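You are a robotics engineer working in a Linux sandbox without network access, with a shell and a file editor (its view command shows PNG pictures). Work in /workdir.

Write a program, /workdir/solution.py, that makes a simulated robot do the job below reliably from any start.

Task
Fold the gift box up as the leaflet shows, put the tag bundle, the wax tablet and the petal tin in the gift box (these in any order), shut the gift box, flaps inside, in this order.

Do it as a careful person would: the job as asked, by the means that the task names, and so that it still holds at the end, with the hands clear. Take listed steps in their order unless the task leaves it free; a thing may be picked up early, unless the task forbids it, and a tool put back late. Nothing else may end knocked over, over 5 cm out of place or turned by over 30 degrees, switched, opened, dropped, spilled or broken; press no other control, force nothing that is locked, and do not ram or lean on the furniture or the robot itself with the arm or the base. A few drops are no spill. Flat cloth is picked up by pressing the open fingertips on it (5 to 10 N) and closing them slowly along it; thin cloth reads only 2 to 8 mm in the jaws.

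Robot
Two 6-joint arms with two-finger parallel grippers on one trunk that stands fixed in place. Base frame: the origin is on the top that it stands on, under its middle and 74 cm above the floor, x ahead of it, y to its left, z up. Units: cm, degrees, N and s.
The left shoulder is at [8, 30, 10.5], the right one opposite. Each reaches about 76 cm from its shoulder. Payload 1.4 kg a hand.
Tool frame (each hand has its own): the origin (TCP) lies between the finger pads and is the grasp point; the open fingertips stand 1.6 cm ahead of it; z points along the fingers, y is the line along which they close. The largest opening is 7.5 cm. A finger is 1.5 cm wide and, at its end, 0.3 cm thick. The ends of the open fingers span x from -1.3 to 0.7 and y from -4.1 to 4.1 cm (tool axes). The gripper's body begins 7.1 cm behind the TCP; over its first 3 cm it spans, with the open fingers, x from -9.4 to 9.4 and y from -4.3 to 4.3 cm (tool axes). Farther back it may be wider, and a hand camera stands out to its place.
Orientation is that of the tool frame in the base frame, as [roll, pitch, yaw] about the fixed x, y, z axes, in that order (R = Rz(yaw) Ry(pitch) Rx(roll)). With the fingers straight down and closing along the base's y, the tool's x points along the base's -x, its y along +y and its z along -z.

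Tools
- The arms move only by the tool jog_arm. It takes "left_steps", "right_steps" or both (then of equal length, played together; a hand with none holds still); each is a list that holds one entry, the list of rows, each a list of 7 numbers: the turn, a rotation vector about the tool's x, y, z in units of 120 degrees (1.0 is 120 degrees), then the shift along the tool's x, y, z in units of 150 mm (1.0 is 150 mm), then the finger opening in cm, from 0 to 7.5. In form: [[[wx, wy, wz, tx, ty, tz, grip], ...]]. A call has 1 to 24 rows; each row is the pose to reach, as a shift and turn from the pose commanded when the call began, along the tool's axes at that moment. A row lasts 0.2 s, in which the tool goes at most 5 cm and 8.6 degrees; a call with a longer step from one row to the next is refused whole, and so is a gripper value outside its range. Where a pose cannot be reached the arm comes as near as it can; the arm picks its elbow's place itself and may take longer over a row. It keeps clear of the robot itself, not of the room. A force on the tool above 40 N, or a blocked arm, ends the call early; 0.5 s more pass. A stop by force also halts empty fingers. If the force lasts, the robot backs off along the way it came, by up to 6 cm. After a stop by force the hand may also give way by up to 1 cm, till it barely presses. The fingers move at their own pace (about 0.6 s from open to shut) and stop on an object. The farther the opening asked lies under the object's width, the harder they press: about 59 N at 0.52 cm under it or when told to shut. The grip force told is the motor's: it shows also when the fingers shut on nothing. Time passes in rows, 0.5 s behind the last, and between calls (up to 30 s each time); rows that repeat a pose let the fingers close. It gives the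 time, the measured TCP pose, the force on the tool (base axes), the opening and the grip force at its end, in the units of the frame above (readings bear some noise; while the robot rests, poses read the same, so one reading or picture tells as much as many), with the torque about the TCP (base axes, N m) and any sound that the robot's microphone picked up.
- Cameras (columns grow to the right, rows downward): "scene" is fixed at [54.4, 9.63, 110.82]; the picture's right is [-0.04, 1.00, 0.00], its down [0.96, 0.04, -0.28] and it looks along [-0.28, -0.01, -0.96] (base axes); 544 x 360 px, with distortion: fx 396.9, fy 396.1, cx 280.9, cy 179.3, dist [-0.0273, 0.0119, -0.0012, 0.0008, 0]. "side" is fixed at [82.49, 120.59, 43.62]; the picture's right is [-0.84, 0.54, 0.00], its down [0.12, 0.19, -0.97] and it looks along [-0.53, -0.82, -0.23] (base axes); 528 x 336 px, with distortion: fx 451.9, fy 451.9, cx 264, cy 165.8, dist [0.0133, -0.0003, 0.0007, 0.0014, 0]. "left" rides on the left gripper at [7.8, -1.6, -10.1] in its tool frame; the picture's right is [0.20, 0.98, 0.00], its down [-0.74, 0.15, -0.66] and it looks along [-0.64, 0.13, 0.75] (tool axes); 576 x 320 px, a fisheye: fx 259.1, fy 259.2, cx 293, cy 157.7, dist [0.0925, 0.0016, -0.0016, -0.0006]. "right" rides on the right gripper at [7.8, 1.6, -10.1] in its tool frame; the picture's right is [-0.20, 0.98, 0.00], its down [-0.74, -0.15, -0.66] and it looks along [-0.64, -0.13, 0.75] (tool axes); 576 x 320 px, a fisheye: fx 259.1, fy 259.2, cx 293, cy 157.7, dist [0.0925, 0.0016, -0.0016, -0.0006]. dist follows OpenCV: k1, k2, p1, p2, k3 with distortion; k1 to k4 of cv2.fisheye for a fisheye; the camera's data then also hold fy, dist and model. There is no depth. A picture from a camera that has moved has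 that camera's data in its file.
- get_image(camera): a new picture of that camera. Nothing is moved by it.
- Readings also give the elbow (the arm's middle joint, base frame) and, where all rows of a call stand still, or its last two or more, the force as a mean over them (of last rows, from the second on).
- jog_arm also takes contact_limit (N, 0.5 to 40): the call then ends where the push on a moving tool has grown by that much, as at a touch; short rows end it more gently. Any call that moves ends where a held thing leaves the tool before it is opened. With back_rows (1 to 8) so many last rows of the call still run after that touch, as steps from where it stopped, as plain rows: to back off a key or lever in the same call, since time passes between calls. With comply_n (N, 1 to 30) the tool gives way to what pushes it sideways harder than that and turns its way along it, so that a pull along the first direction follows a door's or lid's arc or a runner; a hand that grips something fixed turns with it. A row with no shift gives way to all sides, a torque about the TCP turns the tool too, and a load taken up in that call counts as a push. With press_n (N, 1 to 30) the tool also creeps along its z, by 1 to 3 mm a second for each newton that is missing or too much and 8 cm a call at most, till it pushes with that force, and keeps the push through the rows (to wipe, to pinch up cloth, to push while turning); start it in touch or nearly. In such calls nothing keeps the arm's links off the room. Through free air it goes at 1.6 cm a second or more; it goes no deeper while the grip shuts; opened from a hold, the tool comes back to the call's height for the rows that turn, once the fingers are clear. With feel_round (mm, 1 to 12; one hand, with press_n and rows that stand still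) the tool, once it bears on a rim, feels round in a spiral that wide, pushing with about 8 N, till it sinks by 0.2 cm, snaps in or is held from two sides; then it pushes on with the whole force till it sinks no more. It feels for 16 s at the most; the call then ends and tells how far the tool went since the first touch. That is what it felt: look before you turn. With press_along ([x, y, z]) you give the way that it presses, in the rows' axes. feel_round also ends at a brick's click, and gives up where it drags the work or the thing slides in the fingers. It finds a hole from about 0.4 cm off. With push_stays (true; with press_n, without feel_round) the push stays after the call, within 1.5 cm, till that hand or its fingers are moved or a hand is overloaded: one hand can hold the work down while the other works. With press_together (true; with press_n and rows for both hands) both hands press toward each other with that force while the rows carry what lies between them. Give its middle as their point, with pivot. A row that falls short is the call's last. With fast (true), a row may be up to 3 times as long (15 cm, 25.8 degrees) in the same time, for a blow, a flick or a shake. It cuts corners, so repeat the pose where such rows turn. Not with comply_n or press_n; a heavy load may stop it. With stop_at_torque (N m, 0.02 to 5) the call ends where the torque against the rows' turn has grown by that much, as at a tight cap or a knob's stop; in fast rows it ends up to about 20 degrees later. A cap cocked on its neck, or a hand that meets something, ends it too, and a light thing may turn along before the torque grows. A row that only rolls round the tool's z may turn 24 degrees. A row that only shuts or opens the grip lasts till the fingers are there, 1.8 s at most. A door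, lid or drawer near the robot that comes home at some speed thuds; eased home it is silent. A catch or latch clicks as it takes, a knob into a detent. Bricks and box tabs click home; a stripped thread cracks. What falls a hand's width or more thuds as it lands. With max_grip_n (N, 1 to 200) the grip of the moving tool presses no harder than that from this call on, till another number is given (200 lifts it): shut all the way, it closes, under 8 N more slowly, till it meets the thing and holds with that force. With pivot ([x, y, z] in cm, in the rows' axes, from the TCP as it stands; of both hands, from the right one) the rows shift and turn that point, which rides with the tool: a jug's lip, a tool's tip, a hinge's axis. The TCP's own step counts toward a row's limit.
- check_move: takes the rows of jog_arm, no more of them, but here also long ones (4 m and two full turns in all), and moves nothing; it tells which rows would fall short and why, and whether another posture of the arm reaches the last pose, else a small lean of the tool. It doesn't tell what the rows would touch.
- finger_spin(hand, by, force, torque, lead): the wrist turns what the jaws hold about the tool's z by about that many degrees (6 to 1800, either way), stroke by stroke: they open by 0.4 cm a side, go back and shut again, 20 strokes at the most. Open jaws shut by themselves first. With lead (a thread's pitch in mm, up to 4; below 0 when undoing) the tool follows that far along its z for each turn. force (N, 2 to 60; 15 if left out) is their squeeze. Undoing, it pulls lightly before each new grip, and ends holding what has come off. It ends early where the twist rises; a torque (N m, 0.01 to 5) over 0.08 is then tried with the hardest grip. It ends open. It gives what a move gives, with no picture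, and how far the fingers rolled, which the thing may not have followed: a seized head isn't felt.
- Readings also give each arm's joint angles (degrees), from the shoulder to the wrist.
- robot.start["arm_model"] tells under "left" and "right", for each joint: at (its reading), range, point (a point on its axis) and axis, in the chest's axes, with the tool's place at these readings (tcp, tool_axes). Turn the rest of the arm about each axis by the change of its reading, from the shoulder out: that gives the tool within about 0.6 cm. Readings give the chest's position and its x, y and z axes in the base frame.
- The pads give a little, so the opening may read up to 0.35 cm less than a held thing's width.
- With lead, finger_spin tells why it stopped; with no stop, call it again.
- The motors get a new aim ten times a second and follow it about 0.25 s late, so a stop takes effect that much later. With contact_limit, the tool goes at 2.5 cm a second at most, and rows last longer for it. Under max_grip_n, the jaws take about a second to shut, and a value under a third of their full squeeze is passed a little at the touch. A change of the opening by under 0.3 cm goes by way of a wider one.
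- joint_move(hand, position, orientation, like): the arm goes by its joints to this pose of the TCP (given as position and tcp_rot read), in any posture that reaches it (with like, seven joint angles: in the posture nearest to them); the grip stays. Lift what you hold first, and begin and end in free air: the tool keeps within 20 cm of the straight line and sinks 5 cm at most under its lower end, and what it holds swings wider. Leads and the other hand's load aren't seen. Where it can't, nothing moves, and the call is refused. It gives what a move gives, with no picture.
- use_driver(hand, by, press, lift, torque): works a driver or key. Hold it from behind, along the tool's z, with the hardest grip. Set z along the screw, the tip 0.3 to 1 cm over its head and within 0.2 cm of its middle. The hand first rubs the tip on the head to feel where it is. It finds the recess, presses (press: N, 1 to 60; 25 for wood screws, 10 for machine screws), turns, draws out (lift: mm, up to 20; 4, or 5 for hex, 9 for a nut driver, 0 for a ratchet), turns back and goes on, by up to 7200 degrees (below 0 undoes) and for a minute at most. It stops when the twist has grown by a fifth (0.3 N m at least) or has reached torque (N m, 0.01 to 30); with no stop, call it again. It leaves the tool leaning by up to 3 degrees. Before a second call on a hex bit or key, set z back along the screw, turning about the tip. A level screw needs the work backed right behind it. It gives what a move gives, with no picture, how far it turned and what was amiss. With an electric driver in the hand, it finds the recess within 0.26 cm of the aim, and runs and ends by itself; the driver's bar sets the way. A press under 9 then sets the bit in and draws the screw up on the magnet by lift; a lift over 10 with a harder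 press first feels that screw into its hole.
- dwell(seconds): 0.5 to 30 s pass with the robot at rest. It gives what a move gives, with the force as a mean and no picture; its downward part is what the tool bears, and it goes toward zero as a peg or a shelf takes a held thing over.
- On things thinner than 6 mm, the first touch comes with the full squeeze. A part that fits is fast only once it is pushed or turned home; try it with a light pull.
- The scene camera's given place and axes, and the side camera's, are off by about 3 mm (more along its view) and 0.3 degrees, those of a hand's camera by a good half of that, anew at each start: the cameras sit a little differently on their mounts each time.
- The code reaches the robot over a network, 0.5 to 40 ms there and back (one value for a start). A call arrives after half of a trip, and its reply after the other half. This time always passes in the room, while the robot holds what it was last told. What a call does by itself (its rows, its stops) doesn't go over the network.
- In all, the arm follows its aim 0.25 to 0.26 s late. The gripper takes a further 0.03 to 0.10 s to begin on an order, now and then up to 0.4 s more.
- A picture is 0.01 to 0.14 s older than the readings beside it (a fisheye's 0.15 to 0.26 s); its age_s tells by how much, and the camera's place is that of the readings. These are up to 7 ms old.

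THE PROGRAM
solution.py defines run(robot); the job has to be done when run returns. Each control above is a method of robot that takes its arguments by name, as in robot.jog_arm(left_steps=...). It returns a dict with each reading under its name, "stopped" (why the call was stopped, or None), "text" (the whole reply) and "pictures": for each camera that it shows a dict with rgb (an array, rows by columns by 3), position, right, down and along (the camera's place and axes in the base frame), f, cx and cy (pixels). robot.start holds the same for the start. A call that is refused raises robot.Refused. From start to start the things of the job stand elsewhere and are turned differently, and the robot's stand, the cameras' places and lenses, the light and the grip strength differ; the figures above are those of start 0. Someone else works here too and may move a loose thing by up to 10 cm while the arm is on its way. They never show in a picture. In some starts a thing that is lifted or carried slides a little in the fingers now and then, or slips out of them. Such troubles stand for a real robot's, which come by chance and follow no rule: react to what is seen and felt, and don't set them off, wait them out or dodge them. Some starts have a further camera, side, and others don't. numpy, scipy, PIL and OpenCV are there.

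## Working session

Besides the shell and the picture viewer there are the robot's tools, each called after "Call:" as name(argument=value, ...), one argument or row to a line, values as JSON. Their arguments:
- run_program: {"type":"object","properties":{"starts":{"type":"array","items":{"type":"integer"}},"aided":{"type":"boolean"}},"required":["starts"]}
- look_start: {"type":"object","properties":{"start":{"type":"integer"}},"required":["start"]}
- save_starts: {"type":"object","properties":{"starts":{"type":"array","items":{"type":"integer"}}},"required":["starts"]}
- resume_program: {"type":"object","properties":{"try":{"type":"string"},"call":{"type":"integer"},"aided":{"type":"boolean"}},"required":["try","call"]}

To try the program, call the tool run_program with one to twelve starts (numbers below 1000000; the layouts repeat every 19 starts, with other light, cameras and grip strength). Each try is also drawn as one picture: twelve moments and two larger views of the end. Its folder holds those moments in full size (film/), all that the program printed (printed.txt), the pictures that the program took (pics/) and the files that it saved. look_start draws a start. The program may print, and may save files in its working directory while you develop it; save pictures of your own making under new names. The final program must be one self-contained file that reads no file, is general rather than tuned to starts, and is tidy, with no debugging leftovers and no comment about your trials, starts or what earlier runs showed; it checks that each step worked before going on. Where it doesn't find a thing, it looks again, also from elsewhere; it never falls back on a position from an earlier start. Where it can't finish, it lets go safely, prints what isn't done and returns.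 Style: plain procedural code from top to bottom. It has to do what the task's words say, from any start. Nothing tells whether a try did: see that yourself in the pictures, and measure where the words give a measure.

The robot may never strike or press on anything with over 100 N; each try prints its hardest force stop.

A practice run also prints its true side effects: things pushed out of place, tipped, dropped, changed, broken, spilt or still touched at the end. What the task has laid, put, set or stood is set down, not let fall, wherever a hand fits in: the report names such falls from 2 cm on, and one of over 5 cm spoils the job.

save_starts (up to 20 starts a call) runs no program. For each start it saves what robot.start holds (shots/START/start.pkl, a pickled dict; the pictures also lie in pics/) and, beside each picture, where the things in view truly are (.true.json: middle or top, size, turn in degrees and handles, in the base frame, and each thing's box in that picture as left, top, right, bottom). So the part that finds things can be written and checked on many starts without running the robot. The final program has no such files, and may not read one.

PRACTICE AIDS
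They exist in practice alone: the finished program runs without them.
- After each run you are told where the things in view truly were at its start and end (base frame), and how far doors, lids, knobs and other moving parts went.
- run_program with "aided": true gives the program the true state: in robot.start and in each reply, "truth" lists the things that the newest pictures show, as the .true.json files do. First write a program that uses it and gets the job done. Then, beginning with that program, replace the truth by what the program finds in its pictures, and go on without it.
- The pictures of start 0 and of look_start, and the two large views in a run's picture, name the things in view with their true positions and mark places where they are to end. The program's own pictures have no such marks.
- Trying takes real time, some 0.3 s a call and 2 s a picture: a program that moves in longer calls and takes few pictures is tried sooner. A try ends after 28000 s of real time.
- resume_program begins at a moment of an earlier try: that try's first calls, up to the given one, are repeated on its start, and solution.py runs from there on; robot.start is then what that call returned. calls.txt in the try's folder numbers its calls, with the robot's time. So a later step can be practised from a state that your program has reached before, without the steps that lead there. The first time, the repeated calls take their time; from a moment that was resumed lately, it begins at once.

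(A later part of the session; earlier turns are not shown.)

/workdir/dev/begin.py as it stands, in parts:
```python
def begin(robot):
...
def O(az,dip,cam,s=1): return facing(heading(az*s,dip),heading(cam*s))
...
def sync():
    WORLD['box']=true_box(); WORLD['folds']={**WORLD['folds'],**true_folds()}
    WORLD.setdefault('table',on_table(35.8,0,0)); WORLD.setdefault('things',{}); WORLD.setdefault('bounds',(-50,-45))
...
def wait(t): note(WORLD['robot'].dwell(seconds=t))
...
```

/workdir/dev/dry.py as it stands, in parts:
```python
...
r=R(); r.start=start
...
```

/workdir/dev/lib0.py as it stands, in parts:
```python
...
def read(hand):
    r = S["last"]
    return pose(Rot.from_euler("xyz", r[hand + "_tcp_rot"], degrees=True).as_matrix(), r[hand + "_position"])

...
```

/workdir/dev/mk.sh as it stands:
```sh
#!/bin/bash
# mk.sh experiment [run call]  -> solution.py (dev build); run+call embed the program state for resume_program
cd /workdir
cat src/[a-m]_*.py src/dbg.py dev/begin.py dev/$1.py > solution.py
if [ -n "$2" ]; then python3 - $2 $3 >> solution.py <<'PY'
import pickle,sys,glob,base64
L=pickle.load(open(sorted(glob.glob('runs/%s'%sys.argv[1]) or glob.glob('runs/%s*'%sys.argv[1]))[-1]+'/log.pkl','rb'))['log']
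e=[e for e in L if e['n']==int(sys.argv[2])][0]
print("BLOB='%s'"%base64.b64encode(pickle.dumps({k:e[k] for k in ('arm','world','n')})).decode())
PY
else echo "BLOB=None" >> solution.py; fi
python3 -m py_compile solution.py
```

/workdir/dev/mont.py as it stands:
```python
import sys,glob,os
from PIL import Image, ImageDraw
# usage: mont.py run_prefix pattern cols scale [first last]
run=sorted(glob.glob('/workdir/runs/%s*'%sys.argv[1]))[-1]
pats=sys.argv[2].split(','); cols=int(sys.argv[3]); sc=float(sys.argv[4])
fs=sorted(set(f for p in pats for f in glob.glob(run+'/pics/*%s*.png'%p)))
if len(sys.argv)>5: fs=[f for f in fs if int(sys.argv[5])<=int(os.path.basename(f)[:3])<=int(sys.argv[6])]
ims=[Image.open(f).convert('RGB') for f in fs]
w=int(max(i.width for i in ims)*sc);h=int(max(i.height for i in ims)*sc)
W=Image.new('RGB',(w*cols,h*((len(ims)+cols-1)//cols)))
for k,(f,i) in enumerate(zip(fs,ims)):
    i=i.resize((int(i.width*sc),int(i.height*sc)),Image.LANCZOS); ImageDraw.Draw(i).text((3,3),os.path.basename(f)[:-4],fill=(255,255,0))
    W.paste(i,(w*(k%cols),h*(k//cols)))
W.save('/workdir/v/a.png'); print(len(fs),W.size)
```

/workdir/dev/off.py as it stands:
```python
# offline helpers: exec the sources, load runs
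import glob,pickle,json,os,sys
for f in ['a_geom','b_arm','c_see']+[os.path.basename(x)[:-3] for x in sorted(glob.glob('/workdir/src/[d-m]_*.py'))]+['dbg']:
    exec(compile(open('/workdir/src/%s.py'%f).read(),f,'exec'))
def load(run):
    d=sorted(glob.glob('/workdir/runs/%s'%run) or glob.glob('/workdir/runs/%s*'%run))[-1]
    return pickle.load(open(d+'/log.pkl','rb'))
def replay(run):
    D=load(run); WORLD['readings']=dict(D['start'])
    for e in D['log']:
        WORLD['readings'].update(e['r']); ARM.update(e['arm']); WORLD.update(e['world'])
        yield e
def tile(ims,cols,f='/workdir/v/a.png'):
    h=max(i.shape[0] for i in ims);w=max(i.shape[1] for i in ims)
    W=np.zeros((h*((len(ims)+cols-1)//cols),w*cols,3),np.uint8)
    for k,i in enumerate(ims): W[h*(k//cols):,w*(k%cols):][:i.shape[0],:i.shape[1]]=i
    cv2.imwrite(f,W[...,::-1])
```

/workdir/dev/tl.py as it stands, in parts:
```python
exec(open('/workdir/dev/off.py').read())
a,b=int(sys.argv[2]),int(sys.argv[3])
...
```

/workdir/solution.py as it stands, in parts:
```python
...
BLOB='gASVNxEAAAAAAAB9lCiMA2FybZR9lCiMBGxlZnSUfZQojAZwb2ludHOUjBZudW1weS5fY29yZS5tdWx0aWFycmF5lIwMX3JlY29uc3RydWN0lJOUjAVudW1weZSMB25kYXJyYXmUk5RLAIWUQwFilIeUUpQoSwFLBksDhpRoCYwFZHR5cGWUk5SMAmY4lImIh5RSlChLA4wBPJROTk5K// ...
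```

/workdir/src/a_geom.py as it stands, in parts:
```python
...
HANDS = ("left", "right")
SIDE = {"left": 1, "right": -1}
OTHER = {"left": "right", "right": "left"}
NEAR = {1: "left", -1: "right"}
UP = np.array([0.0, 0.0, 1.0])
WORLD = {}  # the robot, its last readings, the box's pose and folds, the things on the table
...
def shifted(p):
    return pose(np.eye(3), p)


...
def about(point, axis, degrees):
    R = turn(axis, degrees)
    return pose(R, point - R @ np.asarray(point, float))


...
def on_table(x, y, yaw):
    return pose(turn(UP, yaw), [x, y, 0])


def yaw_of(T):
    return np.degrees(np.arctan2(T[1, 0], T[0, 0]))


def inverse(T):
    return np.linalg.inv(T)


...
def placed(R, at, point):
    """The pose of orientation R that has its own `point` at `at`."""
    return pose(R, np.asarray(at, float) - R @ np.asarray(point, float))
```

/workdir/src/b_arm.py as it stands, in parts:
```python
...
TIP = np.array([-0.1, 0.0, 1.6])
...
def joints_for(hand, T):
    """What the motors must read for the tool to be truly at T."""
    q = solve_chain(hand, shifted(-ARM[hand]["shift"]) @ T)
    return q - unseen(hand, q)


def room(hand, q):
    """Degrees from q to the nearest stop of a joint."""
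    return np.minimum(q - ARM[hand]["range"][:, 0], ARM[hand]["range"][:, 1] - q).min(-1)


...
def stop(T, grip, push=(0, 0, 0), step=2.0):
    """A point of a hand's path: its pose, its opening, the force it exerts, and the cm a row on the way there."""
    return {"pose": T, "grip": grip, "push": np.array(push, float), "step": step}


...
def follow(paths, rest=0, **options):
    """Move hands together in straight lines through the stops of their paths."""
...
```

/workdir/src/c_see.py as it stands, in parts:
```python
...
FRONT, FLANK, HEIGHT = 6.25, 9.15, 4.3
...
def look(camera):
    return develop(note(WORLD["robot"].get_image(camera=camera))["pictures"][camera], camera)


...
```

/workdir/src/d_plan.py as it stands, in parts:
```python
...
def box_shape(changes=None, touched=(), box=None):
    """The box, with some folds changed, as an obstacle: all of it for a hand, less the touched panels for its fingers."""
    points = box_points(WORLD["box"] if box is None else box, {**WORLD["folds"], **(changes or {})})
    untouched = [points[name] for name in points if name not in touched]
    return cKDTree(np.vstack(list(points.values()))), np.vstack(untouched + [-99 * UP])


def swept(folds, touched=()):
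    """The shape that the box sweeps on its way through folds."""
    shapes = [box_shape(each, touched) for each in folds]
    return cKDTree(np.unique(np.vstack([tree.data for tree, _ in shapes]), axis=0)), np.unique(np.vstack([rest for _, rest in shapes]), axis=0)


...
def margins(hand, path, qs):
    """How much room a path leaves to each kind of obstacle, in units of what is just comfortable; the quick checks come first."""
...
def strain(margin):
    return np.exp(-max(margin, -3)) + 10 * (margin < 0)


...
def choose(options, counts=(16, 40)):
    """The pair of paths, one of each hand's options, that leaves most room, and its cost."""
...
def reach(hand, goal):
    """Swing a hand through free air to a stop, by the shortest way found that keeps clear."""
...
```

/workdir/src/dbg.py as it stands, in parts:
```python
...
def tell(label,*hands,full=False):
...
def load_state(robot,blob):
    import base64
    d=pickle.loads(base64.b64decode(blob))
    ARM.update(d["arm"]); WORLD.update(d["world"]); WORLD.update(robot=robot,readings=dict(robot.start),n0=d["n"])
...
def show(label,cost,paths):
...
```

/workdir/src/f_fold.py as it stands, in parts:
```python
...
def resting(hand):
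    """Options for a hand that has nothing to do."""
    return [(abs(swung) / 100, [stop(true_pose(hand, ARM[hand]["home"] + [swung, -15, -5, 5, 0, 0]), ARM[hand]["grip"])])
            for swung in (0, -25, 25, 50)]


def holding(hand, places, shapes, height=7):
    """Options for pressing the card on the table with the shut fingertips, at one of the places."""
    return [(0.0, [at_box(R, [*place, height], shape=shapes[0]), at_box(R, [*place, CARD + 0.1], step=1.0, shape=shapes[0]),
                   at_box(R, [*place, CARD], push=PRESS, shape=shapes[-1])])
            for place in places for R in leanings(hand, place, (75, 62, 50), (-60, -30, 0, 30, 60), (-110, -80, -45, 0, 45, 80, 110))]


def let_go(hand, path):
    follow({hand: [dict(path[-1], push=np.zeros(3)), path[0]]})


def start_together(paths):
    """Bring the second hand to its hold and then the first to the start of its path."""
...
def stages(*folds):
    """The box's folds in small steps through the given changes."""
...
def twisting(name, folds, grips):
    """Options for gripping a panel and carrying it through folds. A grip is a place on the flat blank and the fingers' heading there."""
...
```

```bash
cd /workdir && cat > dev/e15.py <<'E'
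def tilt():
    plans=[]; B=WORLD['box']
    for top in (88,78):
     for fwd in (0,5,10):
      boxes=[B@shifted([fwd*a/90,0,.3*min(a,10)/10])@about([-FRONT,0,0],[0,-1,0],a) for a in np.linspace(0,top,7)]
      for s in (1,-1):
        h=NEAR[s]; opts=[]
        for lean in (0,15,30,45):
            G=placed(O(-90,90-lean,90,s),[5.9,0,1.5],TIP)
            path=[stop(shifted(7*UP)@B@G,4),stop(B@G,4,step=1)]+[stop(T@G,0,step=1.5) for T in boxes+boxes[-2::-1]]+[stop(B@G,4),stop(shifted(7*UP)@B@G,4)]
            opts.append((lean/100+fwd/20+(88-top)/10,path))
        plans.append(choose({h:opts,OTHER[h]:resting(OTHER[h])}))
    paths=show('tilt',*min(plans,key=lambda p:p[0])); h,o=paths; p=paths[h]
    start_together(paths); follow({h:p[1:2]},rest=1); follow({h:p[2:3]},rest=2); tell('grip',h)
    follow({h:p[3:6]}); tell('mid',h); follow({h:p[6:9]}); tell('top',h); look('side'); wait(30); follow({h:p[9:-2]}); tell('down',h)
    follow({h:p[-2:-1]},rest=1); follow({h:p[-1:]}); tell('off',full=True); sync()
    if WORLD['folds']['back']<5: WORLD['folds']['back']=52
def twist(name,F,grips,secs,hands):
    plans=[]; n=len(stages(*F[:-1])); F=stages(*F)
    for h in hands:
        o=OTHER[h]; s=SIDE[h]
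        plans.append(choose({h:twisting(name,F,grips),o:holding(o,[(u,-4*s) for u in (-2,1)],[box_shape(touched=['floor']),swept(F,['floor'])])},(16,100)))
    paths=show(name,*min(plans,key=lambda p:p[0])); h,o=paths; p=paths[h]
    start_together(paths); follow({h:p[1:2]},rest=1); tell('at',h); look(h); follow({h:p[2:3]},rest=2); tell('grip',h)
    follow({h:p[3:2+n]},rest=2); tell('end',h); look(h); look('side')
    for _ in range(secs//30): wait(30)
    follow({h:p[2+n:-2]}); tell('back',h); follow({h:p[-2:-1]},rest=1); follow({h:p[-1:]}); let_go(o,paths[o]); tell('off',full=True); sync()
    if WORLD['folds'].get(name,0)<5: WORLD['folds'].update(F[-1])
def main(robot):
    load_state(robot,BLOB); sync(); tilt()
    for s in (1,-1):
        n=('wing',s)
        twist(n,[{n:25},{n:140},{n:86}],[(abs(b)/100,(-18,10.9*s),b*s) for b in (-30,-15,0)],60+30*s,[NEAR[s]])
    twist('flap',[{'flap':25},{'flap':85,'back':35},{'flap':138,'back':15},{'flap':86,'back':35}],[(abs(b)/100,(-23.2,v),b) for b in (-30,-15,0,15,30) for v in (-4,0,4)],60,HANDS)
    for h in HANDS: reach(h,resting(h)[0][1][0])
    look('scene'); look('side')
E
dev/mk.sh e15 028 221 && time python3 dev/dry.py 028 221
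```

```text
PLAN tilt 1.50 | r az90 dip75 cam-90 | l az3 dip69 cam-174 joints 0.1 | gap 21.0
PLAN ('wing', 1) 1.77 | l az-25 dip56 cam-119 joints 1.3 palm 0.5 fingers 1.0 | r az75 dip75 cam-105 | gap 4.0
PLAN ('wing', -1) infTraceback (most recent call last):
  File "/workdir/dev/dry.py", line 32, in <module>
    G['main'](r)
    ~~~~~~~~~^^^
  File "solution.py", line 938, in main
    twist(n,[{n:25},{n:140},{n:86}],[(abs(b)/100,(-18,10.9*s),b*s) for b in (-30,-15,0)],60+30*s,[NEAR[s]])
    ~~~~~^^^^^^^^^^^^^^^^^^^^^^^^^^^^^^^^^^^^^^^^^^^^^^^^^^^^^^^^^^^^^^^^^^^^^^^^^^^^^^^^^^^^^^^^^^^^^^^^^^
  File "solution.py", line 928, in twist
    paths=show(name,*min(plans,key=lambda p:p[0])); h,o=paths; p=paths[h]
  File "solution.py", line 862, in show
    print(out); assert cost<10; return paths
                       ^^^^^^^
AssertionError

real	0m1.900s
user	0m2.035s
sys	0m0.052s
```

```bash
cd /workdir && cat >> src/dbg.py <<'E'
def why(l,h,opts,n=2):
    R=[]
    for c,p in opts:
        qs=joints_for(h,np.array([x['pose'] for x in p])); m=dict(margins(h,p,qs)); R.append((sum(strain(v) for v in m.values())-min(m['joints'],0),c,m,qs))
    for t,c,m,qs in sorted(R,key=lambda r:r[0])[:n]:
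        print('WHY',l,h[0],'%.1f c=%.2f'%(t,c),' '.join('%s %.1f'%kv for kv in m.items() if kv[1]<1),qs[0].astype(int),qs[room(h,qs).argmin()].astype(int))
E
sed -i "s/^        o=OTHER\[h\]; s=SIDE\[h\]$/        o=OTHER[h]; s=SIDE[h]; why(name,h,twisting(name,F,grips))/" dev/e15.py; dev/mk.sh e15 028 221 && time python3 dev/dry.py 028 221 2>&1 | grep -E "WHY|PLAN"
```

```text
PLAN tilt 1.50 | r az90 dip75 cam-90 | l az3 dip69 cam-174 joints 0.1 | gap 21.0
WHY ('wing', 1) l 1.3 c=0.15 palm 0.5 fingers 1.0 [ 47 -41 133  60 100  99] [ 55  -9 104  75 106  52]
WHY ('wing', 1) l 24.7 c=0.30 joints -0.7 walls -0.3 [ 22 -39 136  57  71  78] [ 64  23  83  91 115  20]
PLAN ('wing', 1) 1.77 | l az-25 dip56 cam-119 joints 1.3 palm 0.5 fingers 1.0 | r az75 dip75 cam-105 | gap 4.0
WHY ('wing', -1) r 25.2 c=0.30 joints -0.4 walls -1.0 [ 38 -52 138  57  84 103] [ 68  22  84  88 113  37]
WHY ('wing', -1) r 46.7 c=0.15 joints -2.1 palm 0.5 fingers -2.7 [ 90 -23 124  64 122 -25] [  82   -3  116   76  119 -133]
PLAN ('wing', -1) inf
real	0m1.892s
user	0m2.060s
sys	0m0.034s
```

```bash
cd /workdir && python3 - <<'E'
s=open('dev/e15.py').read()
s=s.replace("for T in boxes+boxes[-2::-1]]+[stop(B@G,4),stop(shifted(7*UP)@B@G,4)]","for T in boxes+[E@inverse(B)@T for T in boxes[-2::-1]]]+[stop(E@G,4),stop(shifted(7*UP)@E@G,4)]").replace("B=WORLD['box']\n","B=WORLD['box']; E=on_table(33.3,0,0)\n")
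s=s.replace("WORLD['folds']['back']=52","WORLD['folds']['back']=52; WORLD['box']=E").replace("[{n:25},{n:140}","[{n:32},{n:140}").replace("(-30,-15,0)]","(-22,-15,-8)]").replace("; why(name,h,twisting(name,F,grips))","")
open('dev/e15.py','w').write(s)
E
dev/mk.sh e15 028 221 && time python3 dev/dry.py 028 221 2>&1 | grep -E "WHY|PLAN"
```

```text
PLAN tilt 1.53 | r az90 dip75 cam-90 | l az3 dip69 cam-174 joints 0.1 | gap 19.9
PLAN ('wing', 1) 1.82 | l az-24 dip58 cam-124 joints 1.0 palm 0.5 fingers 1.0 | r az73 dip75 cam-107 | gap 4.0
PLAN ('wing', -1) 19.04 | r az37 dip58 cam128 joints 0.7 walls -2.0 palm 0.6 fingers 1.4 | l az-73 dip62 cam107 | gap 4.0
real	0m1.999s
user	0m2.106s
sys	0m0.043s
```

```bash
cd /workdir && sed -i "s/sync(); tilt()/sync(); WORLD['bounds']=(-50,-49); tilt()/" dev/e15.py; dev/mk.sh e15 028 221 && time python3 dev/dry.py 028 221 2>&1 | grep -E "WHY|PLAN"
```

```text
PLAN tilt 1.53 | r az90 dip75 cam-90 | l az3 dip69 cam-174 joints 0.1 | gap 19.9
PLAN ('wing', 1) 1.82 | l az-24 dip58 cam-124 joints 1.0 palm 0.5 fingers 1.0 | r az73 dip75 cam-107 | gap 4.0
PLAN ('wing', -1) 1.98 | r az37 dip58 cam128 joints 0.7 palm 0.6 fingers 1.4 | l az-73 dip62 cam107 | gap 4.0
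PLAN flap 1.93 | r az69 dip58 cam-83 fingers 0.9 | l az-103 dip62 cam126 | gap 2.3
real	0m4.170s
user	0m4.263s
sys	0m0.057s
```

Call:
resume_program(
  try="028_start0",
  call=221,
  aided=true,
)

```text
start 0: the program crashed; ended at 824 s after 44 calls; force stops 0; side effects: none; picture: runs/029_start0/film.png
truly, at the start (base frame, cm): gift box middle [18.3, 0.5, 0.2], turned 89.0 degrees; tag bundle middle [12.6, -19.4, 0.8], turned -97.0 degrees; gift box inside top [18.2, 0.5, 0.3], turned 89.0 degrees; wax tablet middle [27.2, -32.1, 0.8], turned 33.0 degrees; petal tin middle [31.2, 24.4, 0.9], turned -63.0 degrees; gift box right front ear middle [27.2, 11.7, 0.2], turned to -0.0 degrees (shut 90.0, open 0.0); gift box left front ear middle [26.8, -10.9, 0.2], turned to -0.0 degrees (shut 90.0, open 0.0); gift box right side middle [18.5, 11.8, 0.2], turned to 0.0 degrees (shut 90.0, open 0.0); gift box left side middle [18.1, -10.8, 0.2], turned to 0.0 degrees (shut 90.0, open 0.0); gift box inner wall middle [31.7, 0.3, 0.2], turned to 0.0 degrees (shut 90.0, open 0.0); gift box wall top middle [29.2, 0.3, 0.2], turned to -0.0 degrees (shut 90.0, open 0.0); gift box front wall middle [26.8, 0.4, 0.2], turned to -0.0 degrees (shut 90.0, open 0.0); gift box right back ear middle [10.2, 12.0, 0.2], turned to 0.0 degrees (shut 90.0, open 0.0); gift box left back ear middle [9.8, -10.6, 0.2], turned to 0.0 degrees (shut 90.0, open 0.0); gift box back wall middle [9.9, 0.7, 0.2], turned to -0.0 degrees (shut 90.0, open 0.0); gift box right lid wing middle [1.9, 11.1, 0.2], turned to 0.0 degrees (shut 90.0, open 0.0)
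truly, at the end (base frame, cm): gift box middle [32.8, 0.0, 0.2], turned 89.0 degrees; tag bundle middle [12.6, -19.4, 0.8], turned -97.0 degrees; gift box inside top [32.6, 0.0, 0.3], turned 89.0 degrees; wax tablet middle [27.2, -32.1, 0.8], turned 33.0 degrees; petal tin middle [31.2, 24.4, 0.9], turned -63.0 degrees; gift box right side middle [32.9, 9.3, 2.3], turned to 88.4 degrees (shut 90.0, open 0.0); gift box left lid wing middle [22.1, -8.7, 8.7], turned to 84.1 degrees (shut 90.0, open 0.0); gift box wall top middle [38.8, 0.0, 4.5], turned to 78.0 degrees (shut 90.0, open 0.0); gift box right front ear middle [38.8, 6.5, 2.4], turned to 89.5 degrees (shut 90.0, open 0.0); gift box inner wall middle [38.4, 0.0, 2.5], turned to 100.9 degrees (shut 90.0, open 0.0); gift box right back ear middle [26.7, 6.9, 2.4], turned to 82.4 degrees (shut 90.0, open 0.0); gift box front wall middle [39.1, 0.0, 2.3], turned to 89.5 degrees (shut 90.0, open 0.0); gift box lid flap middle [18.2, 0.3, 14.8], turned to -1.1 degrees (shut 90.0, open 0.0); gift box right lid wing middle [22.4, 9.1, 8.7], turned to 84.0 degrees (shut 90.0, open 0.0); gift box back wall middle [24.7, 0.2, 1.3], turned to 32.9 degrees (shut 90.0, open 0.0); gift box lid middle [20.9, 0.2, 7.9], turned to 36.2 degrees (shut 90.0, open 0.0)
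truly, parts that move: gift box right front ear turns from 90 (shut) to 0 (open) degrees: -0 at the start, -0 to 105 on the way, 89.5 at the end; gift box left front ear turns from 90 (shut) to 0 (open) degrees: -0 at the start, -0 to 104.7 on the way, 89.5 at the end; gift box right side turns from 90 (shut) to 0 (open) degrees: 0 at the start, 0 to 90.3 on the way, 88.4 at the end; gift box left side turns from 90 (shut) to 0 (open) degrees: 0 at the start, 0 to 90.5 on the way, 88.4 at the end; gift box inner wall turns from 90 (shut) to 0 (open) degrees: 0 at the start, 0 to 102.4 on the way, 100.9 at the end; gift box wall top turns from 90 (shut) to 0 (open) degrees: -0 at the start, -0 to 99 on the way, 78 at the end; gift box front wall turns from 90 (shut) to 0 (open) degrees: -0 at the start, -0 to 92.3 on the way, 89.5 at the end; gift box right back ear turns from 90 (shut) to 0 (open) degrees: 0 at the start, 0 to 87.8 on the way, 82.4 at the end
0.9 0.6) tilt87 BE+=71 WT=84 IW=97 BW=13 LID=74 | r tip(-1.0 -0.2 16.4) d(-0.5 0.7 3.9) F(-5 0 20) w0.97
[230] down: box(-0.5 1.2 3.2) tilt1 BE+=83 BE-=83 WT=78 IW=102 BW=35 LID=34 | r tip(6.1 -0.3 1.8) d(0.3 -0.0 0.3) F(-6 -5 -0) w0.86
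[232] off: box(-0.7 1.2 3.2) FE+=90 FE-=90 BE+=83 BE-=83 S+=88 S-=88 FW=90 WT=78 IW=101 BW=35 LID=34
PLAN ('wing', 1) 2.70 | l az-46 dip72 cam-125 joints 0.0 palm 0.5 fingers 1.0 | r az103 dip62 cam-125 | gap 5.3
[236] at: BW=29 LID=38 | l tip(-11.4 10.8 9.8) d(-0.2 0.2 -0.2) F(2 1 3) w4.02
[238] grip: BW=34 LID=35 W+=32 | l tip(-11.1 10.7 9.9) d(0.1 0.1 -0.1) F(3 -2 1) w0.20
[240] end: box(-0.2 -0.0 0.6) BW=32 LID=37 W+=140 | l tip(-10.8 7.1 10.1) d(0.0 -0.0 0.0) F(-2 7 -3) w0.20
[246] back: box(-0.4 -0.0 0.6) FLAP=-1 W+=87 | l tip(-9.9 8.9 10.2) d(-0.1 -0.0 -0.2) F(3 -4 2) w0.20
[249] off: box(-0.4 -0.0 0.6) FE+=90 FE-=90 BE-=83 S-=88 FW=90 WT=78 IW=101 BW=32 LID=37 FLAP=-1 W+=84
PLAN ('wing', -1) 2.20 | r az46 dip72 cam125 joints 0.8 palm 0.5 fingers 0.9 | l az-103 dip62 cam125 | gap 5.6
[254] at: W-=1 | r tip(-11.5 -10.7 9.6) d(-0.1 -0.2 -0.2) F(1 -1 2) w3.99
[256] grip: BW=34 LID=35 W-=32 | r tip(-11.3 -10.6 9.7) d(0.2 -0.1 -0.1) F(2 -0 -0) w0.23
[258] end: box(-0.0 -0.1 -0.8) W-=140 | r tip(-10.9 -7.0 9.9) d(0.2 0.0 -0.0) F(-1 -7 -2) w0.23
[262] back: box(0.2 -0.2 -1.4) BW=33 LID=36 W-=88 | r tip(-10.1 -8.8 10.1) d(0.3 0.0 -0.1) F(3 5 2) w0.23
[265] off: box(0.1 -0.2 -0.8) FE+=90 BE+=82 S+=88 FW=90 WT=78 IW=101 BW=33 LID=36 FLAP=-1 W+=84 W-=84
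PLAN flap inf
Traceback (most recent call last):
  File "solution.py", line 893, in run
    try: main(robot)
         ~~~~^^^^^^^
  File "solution.py", line 945, in main
    twist('flap',[{'flap':25},{'flap':85,'back':35},{'flap':138,'back':15},{'flap':86,'back':35}],[(abs(b)/100,(-23.2,v),b) for b in (-30,-15,0,15,30) for v in (-4,0,4)],60,HANDS)
    ~~~~~^^^^^^^^^^^^^^^^^^^^^^^^^^^^^^^^^^^^^^^^^^^^^^^^^^^^^^^^^^^^^^^^^^^^^^^^^^^^^^^^^^^^^^^^^^^^^^^^^^^^^^^^^^^^^^^^^^^^^^^^^^^^^^^^^^^^^^^^^^^^^^^^^^^^^^^^^^^^^^^^^^^^^^^^^^
  File "solution.py", line 934, in twist
    paths=show(name,*min(plans,key=lambda p:p[0])); h,o=paths; p=paths[h]
  File "solution.py", line 862, in show
    print(out); assert cost<10; return paths
                       ^^^^^^^
AssertionError
```

```bash
cd /workdir && head -5 runs/029_start0/printed.txt | cut -c1-220; python3 dev/mont.py 029 side,left,right 3 1 268 400
```

```text
PLAN tilt 1.53 | r az90 dip75 cam-90 | l az3 dip69 cam-174 joints 0.1 | gap 19.9
[225] grip: box(-0.2 0.0 -0.1) FE+=90 FE-=90 BE+=68 BE-=77 S+=89 S-=89 FW=90 WT=83 IW=98 | r tip(6.1 -0.1 1.6) d(0.0 -0.0 0.1) F(-2 -2 2) w0.88
[226] mid: box(-2.0 0.4 2.4) tilt35 FW=91 WT=86 IW=94 BW=12 LID=23 | r tip(4.4 -0.4 10.0) d(-1.5 0.3 0.2) F(-2 5 10) w0.97
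[227] top: box(-2.0 0.9 0.6) tilt87 BE+=71 WT=84 IW=97 BW=13 LID=74 | r tip(-1.0 -0.2 16.4) d(-0.5 0.7 3.9) F(-5 0 20) w0.97
[230] down: box(-0.5 1.2 3.2) tilt1 BE+=83 BE-=83 WT=78 IW=102 BW=35 LID=34 | r tip(6.1 -0.3 1.8) d(0.3 -0.0 0.3) F(-6 -5 -0) w0.86
7 (1728, 1008)
```

View /workdir/v/a.png

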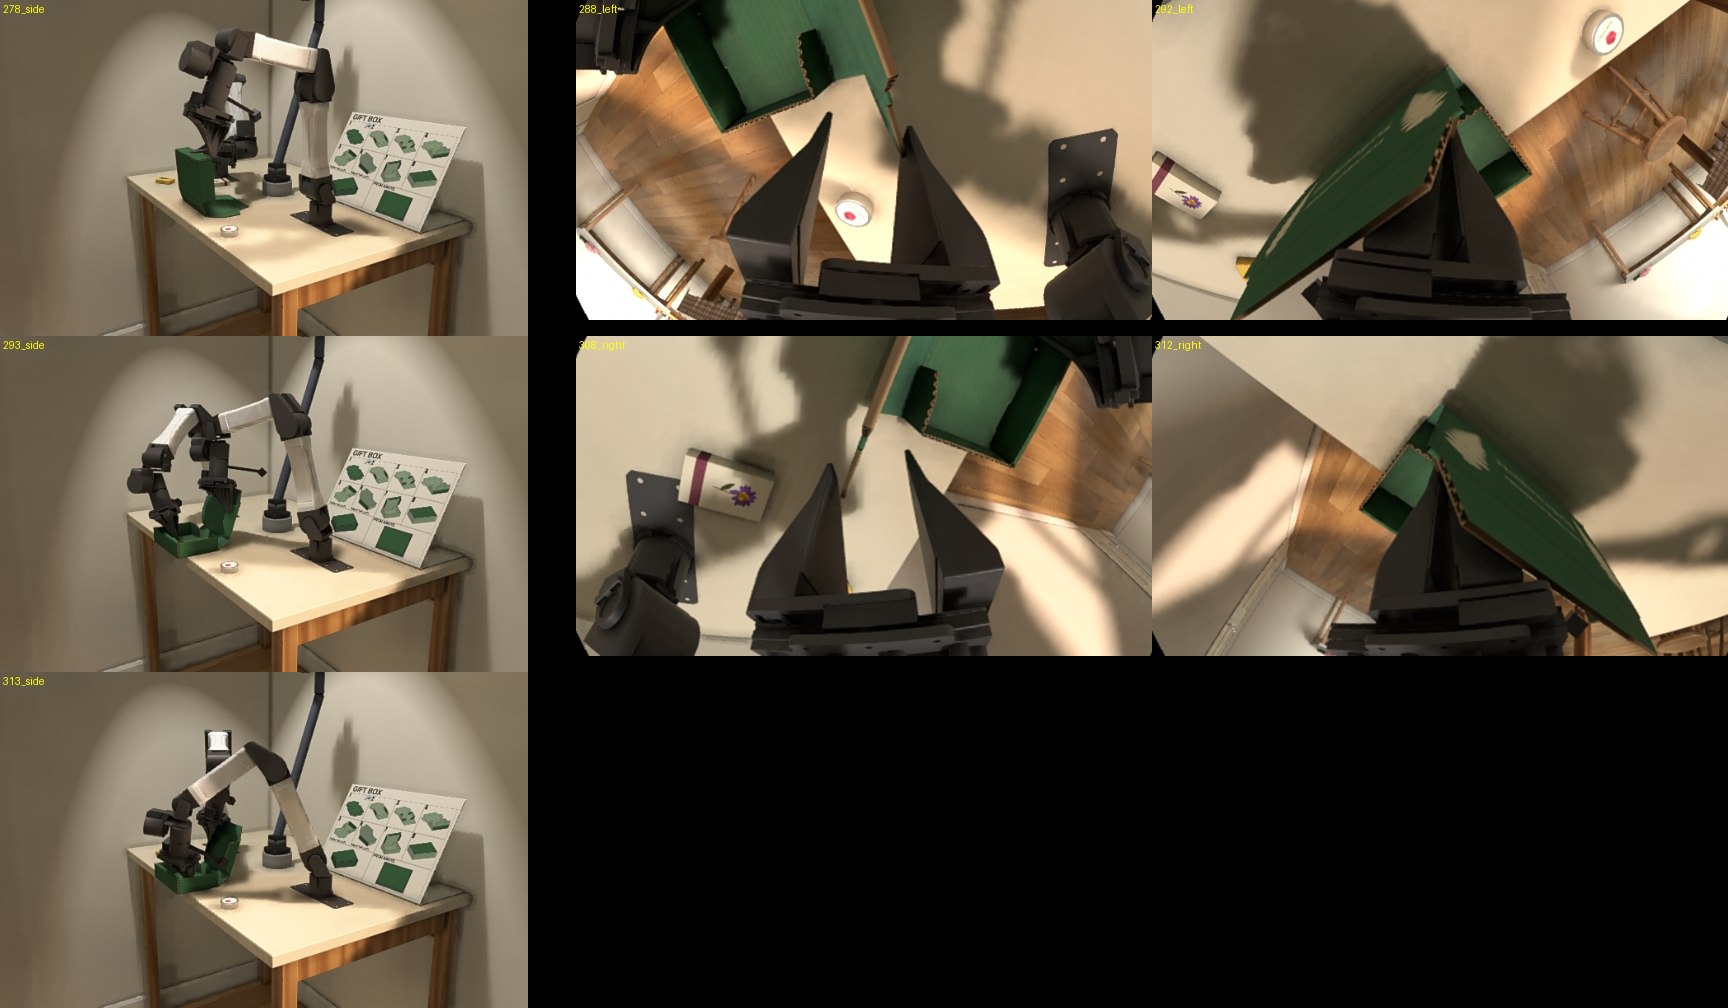

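```bash
cd /workdir && cat > /tmp/t2.py <<'E'
exec(open('/workdir/dev/off.py').read())
exec(open('/workdir/dev/begin.py').read())
for e in replay('029'): pass
sync(); WORLD['bounds']=(-45,-40)
n='flap'
for box in (on_table(33,0,0),on_table(29,0,0),on_table(33,-8,0),on_table(29,-8,0),on_table(25,-8,0)):
  WORLD['box']=box; print('BOX',box[:2,3],yaw_of(box))
  for h in ['left']:
    t=SIDE[h]
    why('side',h,twisting(n,stages({n:25},{n:112},{n:70}),[(b,(-24.0,5.2*t),(-90+b)*t) for b in (-10,0,10,20)]),1)
    for a in (10,20):
      why('top%d'%a,h,twisting(n,stages({n:25},{n:115,'back':a,'lid':a}),[(b,(-23.2,v),b) for b in (-30,-15,0,15,30) for v in (-4,0,4)]),1)
E
python3 /tmp/t2.py
```

```text
BOX [33.  0.] 0.0
WHY side l 46.1 c=10.00 joints 0.2 walls -5.3 fingers -1.6 [ 10 -36 147  30  13 -41] [  7  -4 131  60   5 -42]
WHY top10 l 0.7 c=-30.00 fingers 0.8 [ 57   3  86  71  70 -29] [ 57   3  86  71  70 -29]
WHY top20 l 28.0 c=-30.00 joints -2.7 fingers 0.8 [ 57   3  86  71  70 -29] [ 40  43  72 107  26 -54]
BOX [29.  0.] 0.0
WHY side l 46.5 c=10.00 joints 0.3 walls -9.7 itself 0.7 fingers -1.6 [ 14 -51 153  31  16 -33] [  9 -17 141  49   6 -29]
WHY top10 l 0.7 c=-30.00 fingers 0.8 [ 64  -1  91  69  73 -22] [ 64  -1  91  69  73 -22]
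WHY top20 l 15.2 c=-30.00 joints -1.2 fingers 0.8 [ 64  -1  91  69  73 -22] [ 44  34  85  95  24 -47]
BOX [33. -8.] 0.0
WHY side l 16.2 c=0.00 joints 1.0 walls 0.8 fingers -1.7 [ 32 -24 165 -44  31   2] [ 32 -24 165 -44  31   2]
WHY top10 l 0.7 c=-30.00 fingers 0.8 [ 63  19  67  72  73 -22] [ 63  19  67  72  73 -22]
WHY top20 l 23.6 c=-30.00 joints -2.4 fingers 0.8 [ 63  19  67  72  73 -22] [ 48  54  48 104  22 -39]
BOX [29. -8.] 0.0
WHY side l 28.6 c=-10.00 joints -0.9 fingers -1.6 [ 40 -10 180 -88  41  13] [ 40 -10 180 -88  41  13]
WHY top10 l 0.7 c=-30.00 fingers 0.8 [ 69  15  73  70  75 -17] [ 69  15  73  70  75 -17]
WHY top20 l 12.0 c=-30.00 joints -0.2 fingers 0.8 [ 69  15  73  70  75 -17] [ 52  43  68  87  21 -29]
BOX [25. -8.] 0.0
WHY side l 27.0 c=20.00 walls -0.6 fingers -1.6 [ 57 -44 146  17  57 -10] [ 41  14 157 -76  20  90]
WHY top10 l 0.6 c=-30.00 fingers 0.8 [ 75  11  77  67  78 -12] [ 75  11  77  67  78 -12]
WHY top20 l 0.7 c=-30.00 fingers 0.8 [ 75  11  77  67  78 -12] [ 56  34  83  71  20 -18]
```

```bash
cd /workdir && python3 - <<'E'
s=open('dev/e15.py').read()
s=s[:s.index('def main')]+'''def carry(E):
    plans=[]; B=WORLD['box']; up=shifted(UP)
    for s in (1,-1):
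        h=NEAR[s]; opts=[]
        for lean in (0,15,30,45):
            G=placed(O(-90,90-lean,90,s),[5.9,0,1.5],TIP)
            opts.append((lean/100,[stop(shifted(7*UP)@B@G,4),stop(B@G,4,step=1),stop(B@G,.6),stop(up@B@G,.6),stop(up@E@G,.6,step=1),stop(E@G,.6,step=.5),stop(E@G,4),stop(shifted(7*UP)@E@G,4)]))
        plans.append(choose({h:opts,OTHER[h]:resting(OTHER[h])}))
    paths=show('carry',*min(plans,key=lambda p:p[0])); h,o=paths; p=paths[h]
    start_together(paths); follow({h:p[1:2]},rest=1); follow({h:p[2:3]},rest=2); follow({h:p[3:6]},rest=1); follow({h:p[6:7]},rest=1); follow({h:p[7:]}); WORLD['box']=E; tell('carried',full=True); sync()
def main(robot):
    load_state(robot,BLOB); sync(); carry(on_table(28.5,0,0))
    twist('flap',[{'flap':25},{'flap':128,'back':8,'lid':8},{'flap':78,'back':30,'lid':30}],[(abs(b)/100,(-23.2,v),b) for b in (-30,-15,0,15,30) for v in (-4,0,4)],30,HANDS)
    for h in HANDS: reach(h,resting(h)[0][1][0])
    look('scene'); look('side')
'''
s=s.replace("for u in (-2,1)","for u in (-2,1,3)")
open('dev/e16.py','w').write(s)
E
dev/mk.sh e16 029 265 && time python3 dev/dry.py 029 265 2>&1 | grep -E "WHY|PLAN|Err"
```

```text
PLAN carry 1.25 | r az90 dip75 cam-90 | l az-0 dip69 cam-177 joints 0.1 | gap 19.5
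PLAN flap 2.91 | r az97 dip60 cam-92 joints 0.2 itself 1.2 fingers 1.1 | l az-78 dip62 cam151 fingers 1.2 | gap 2.2
real	0m3.281s
user	0m3.388s
sys	0m0.046s
```

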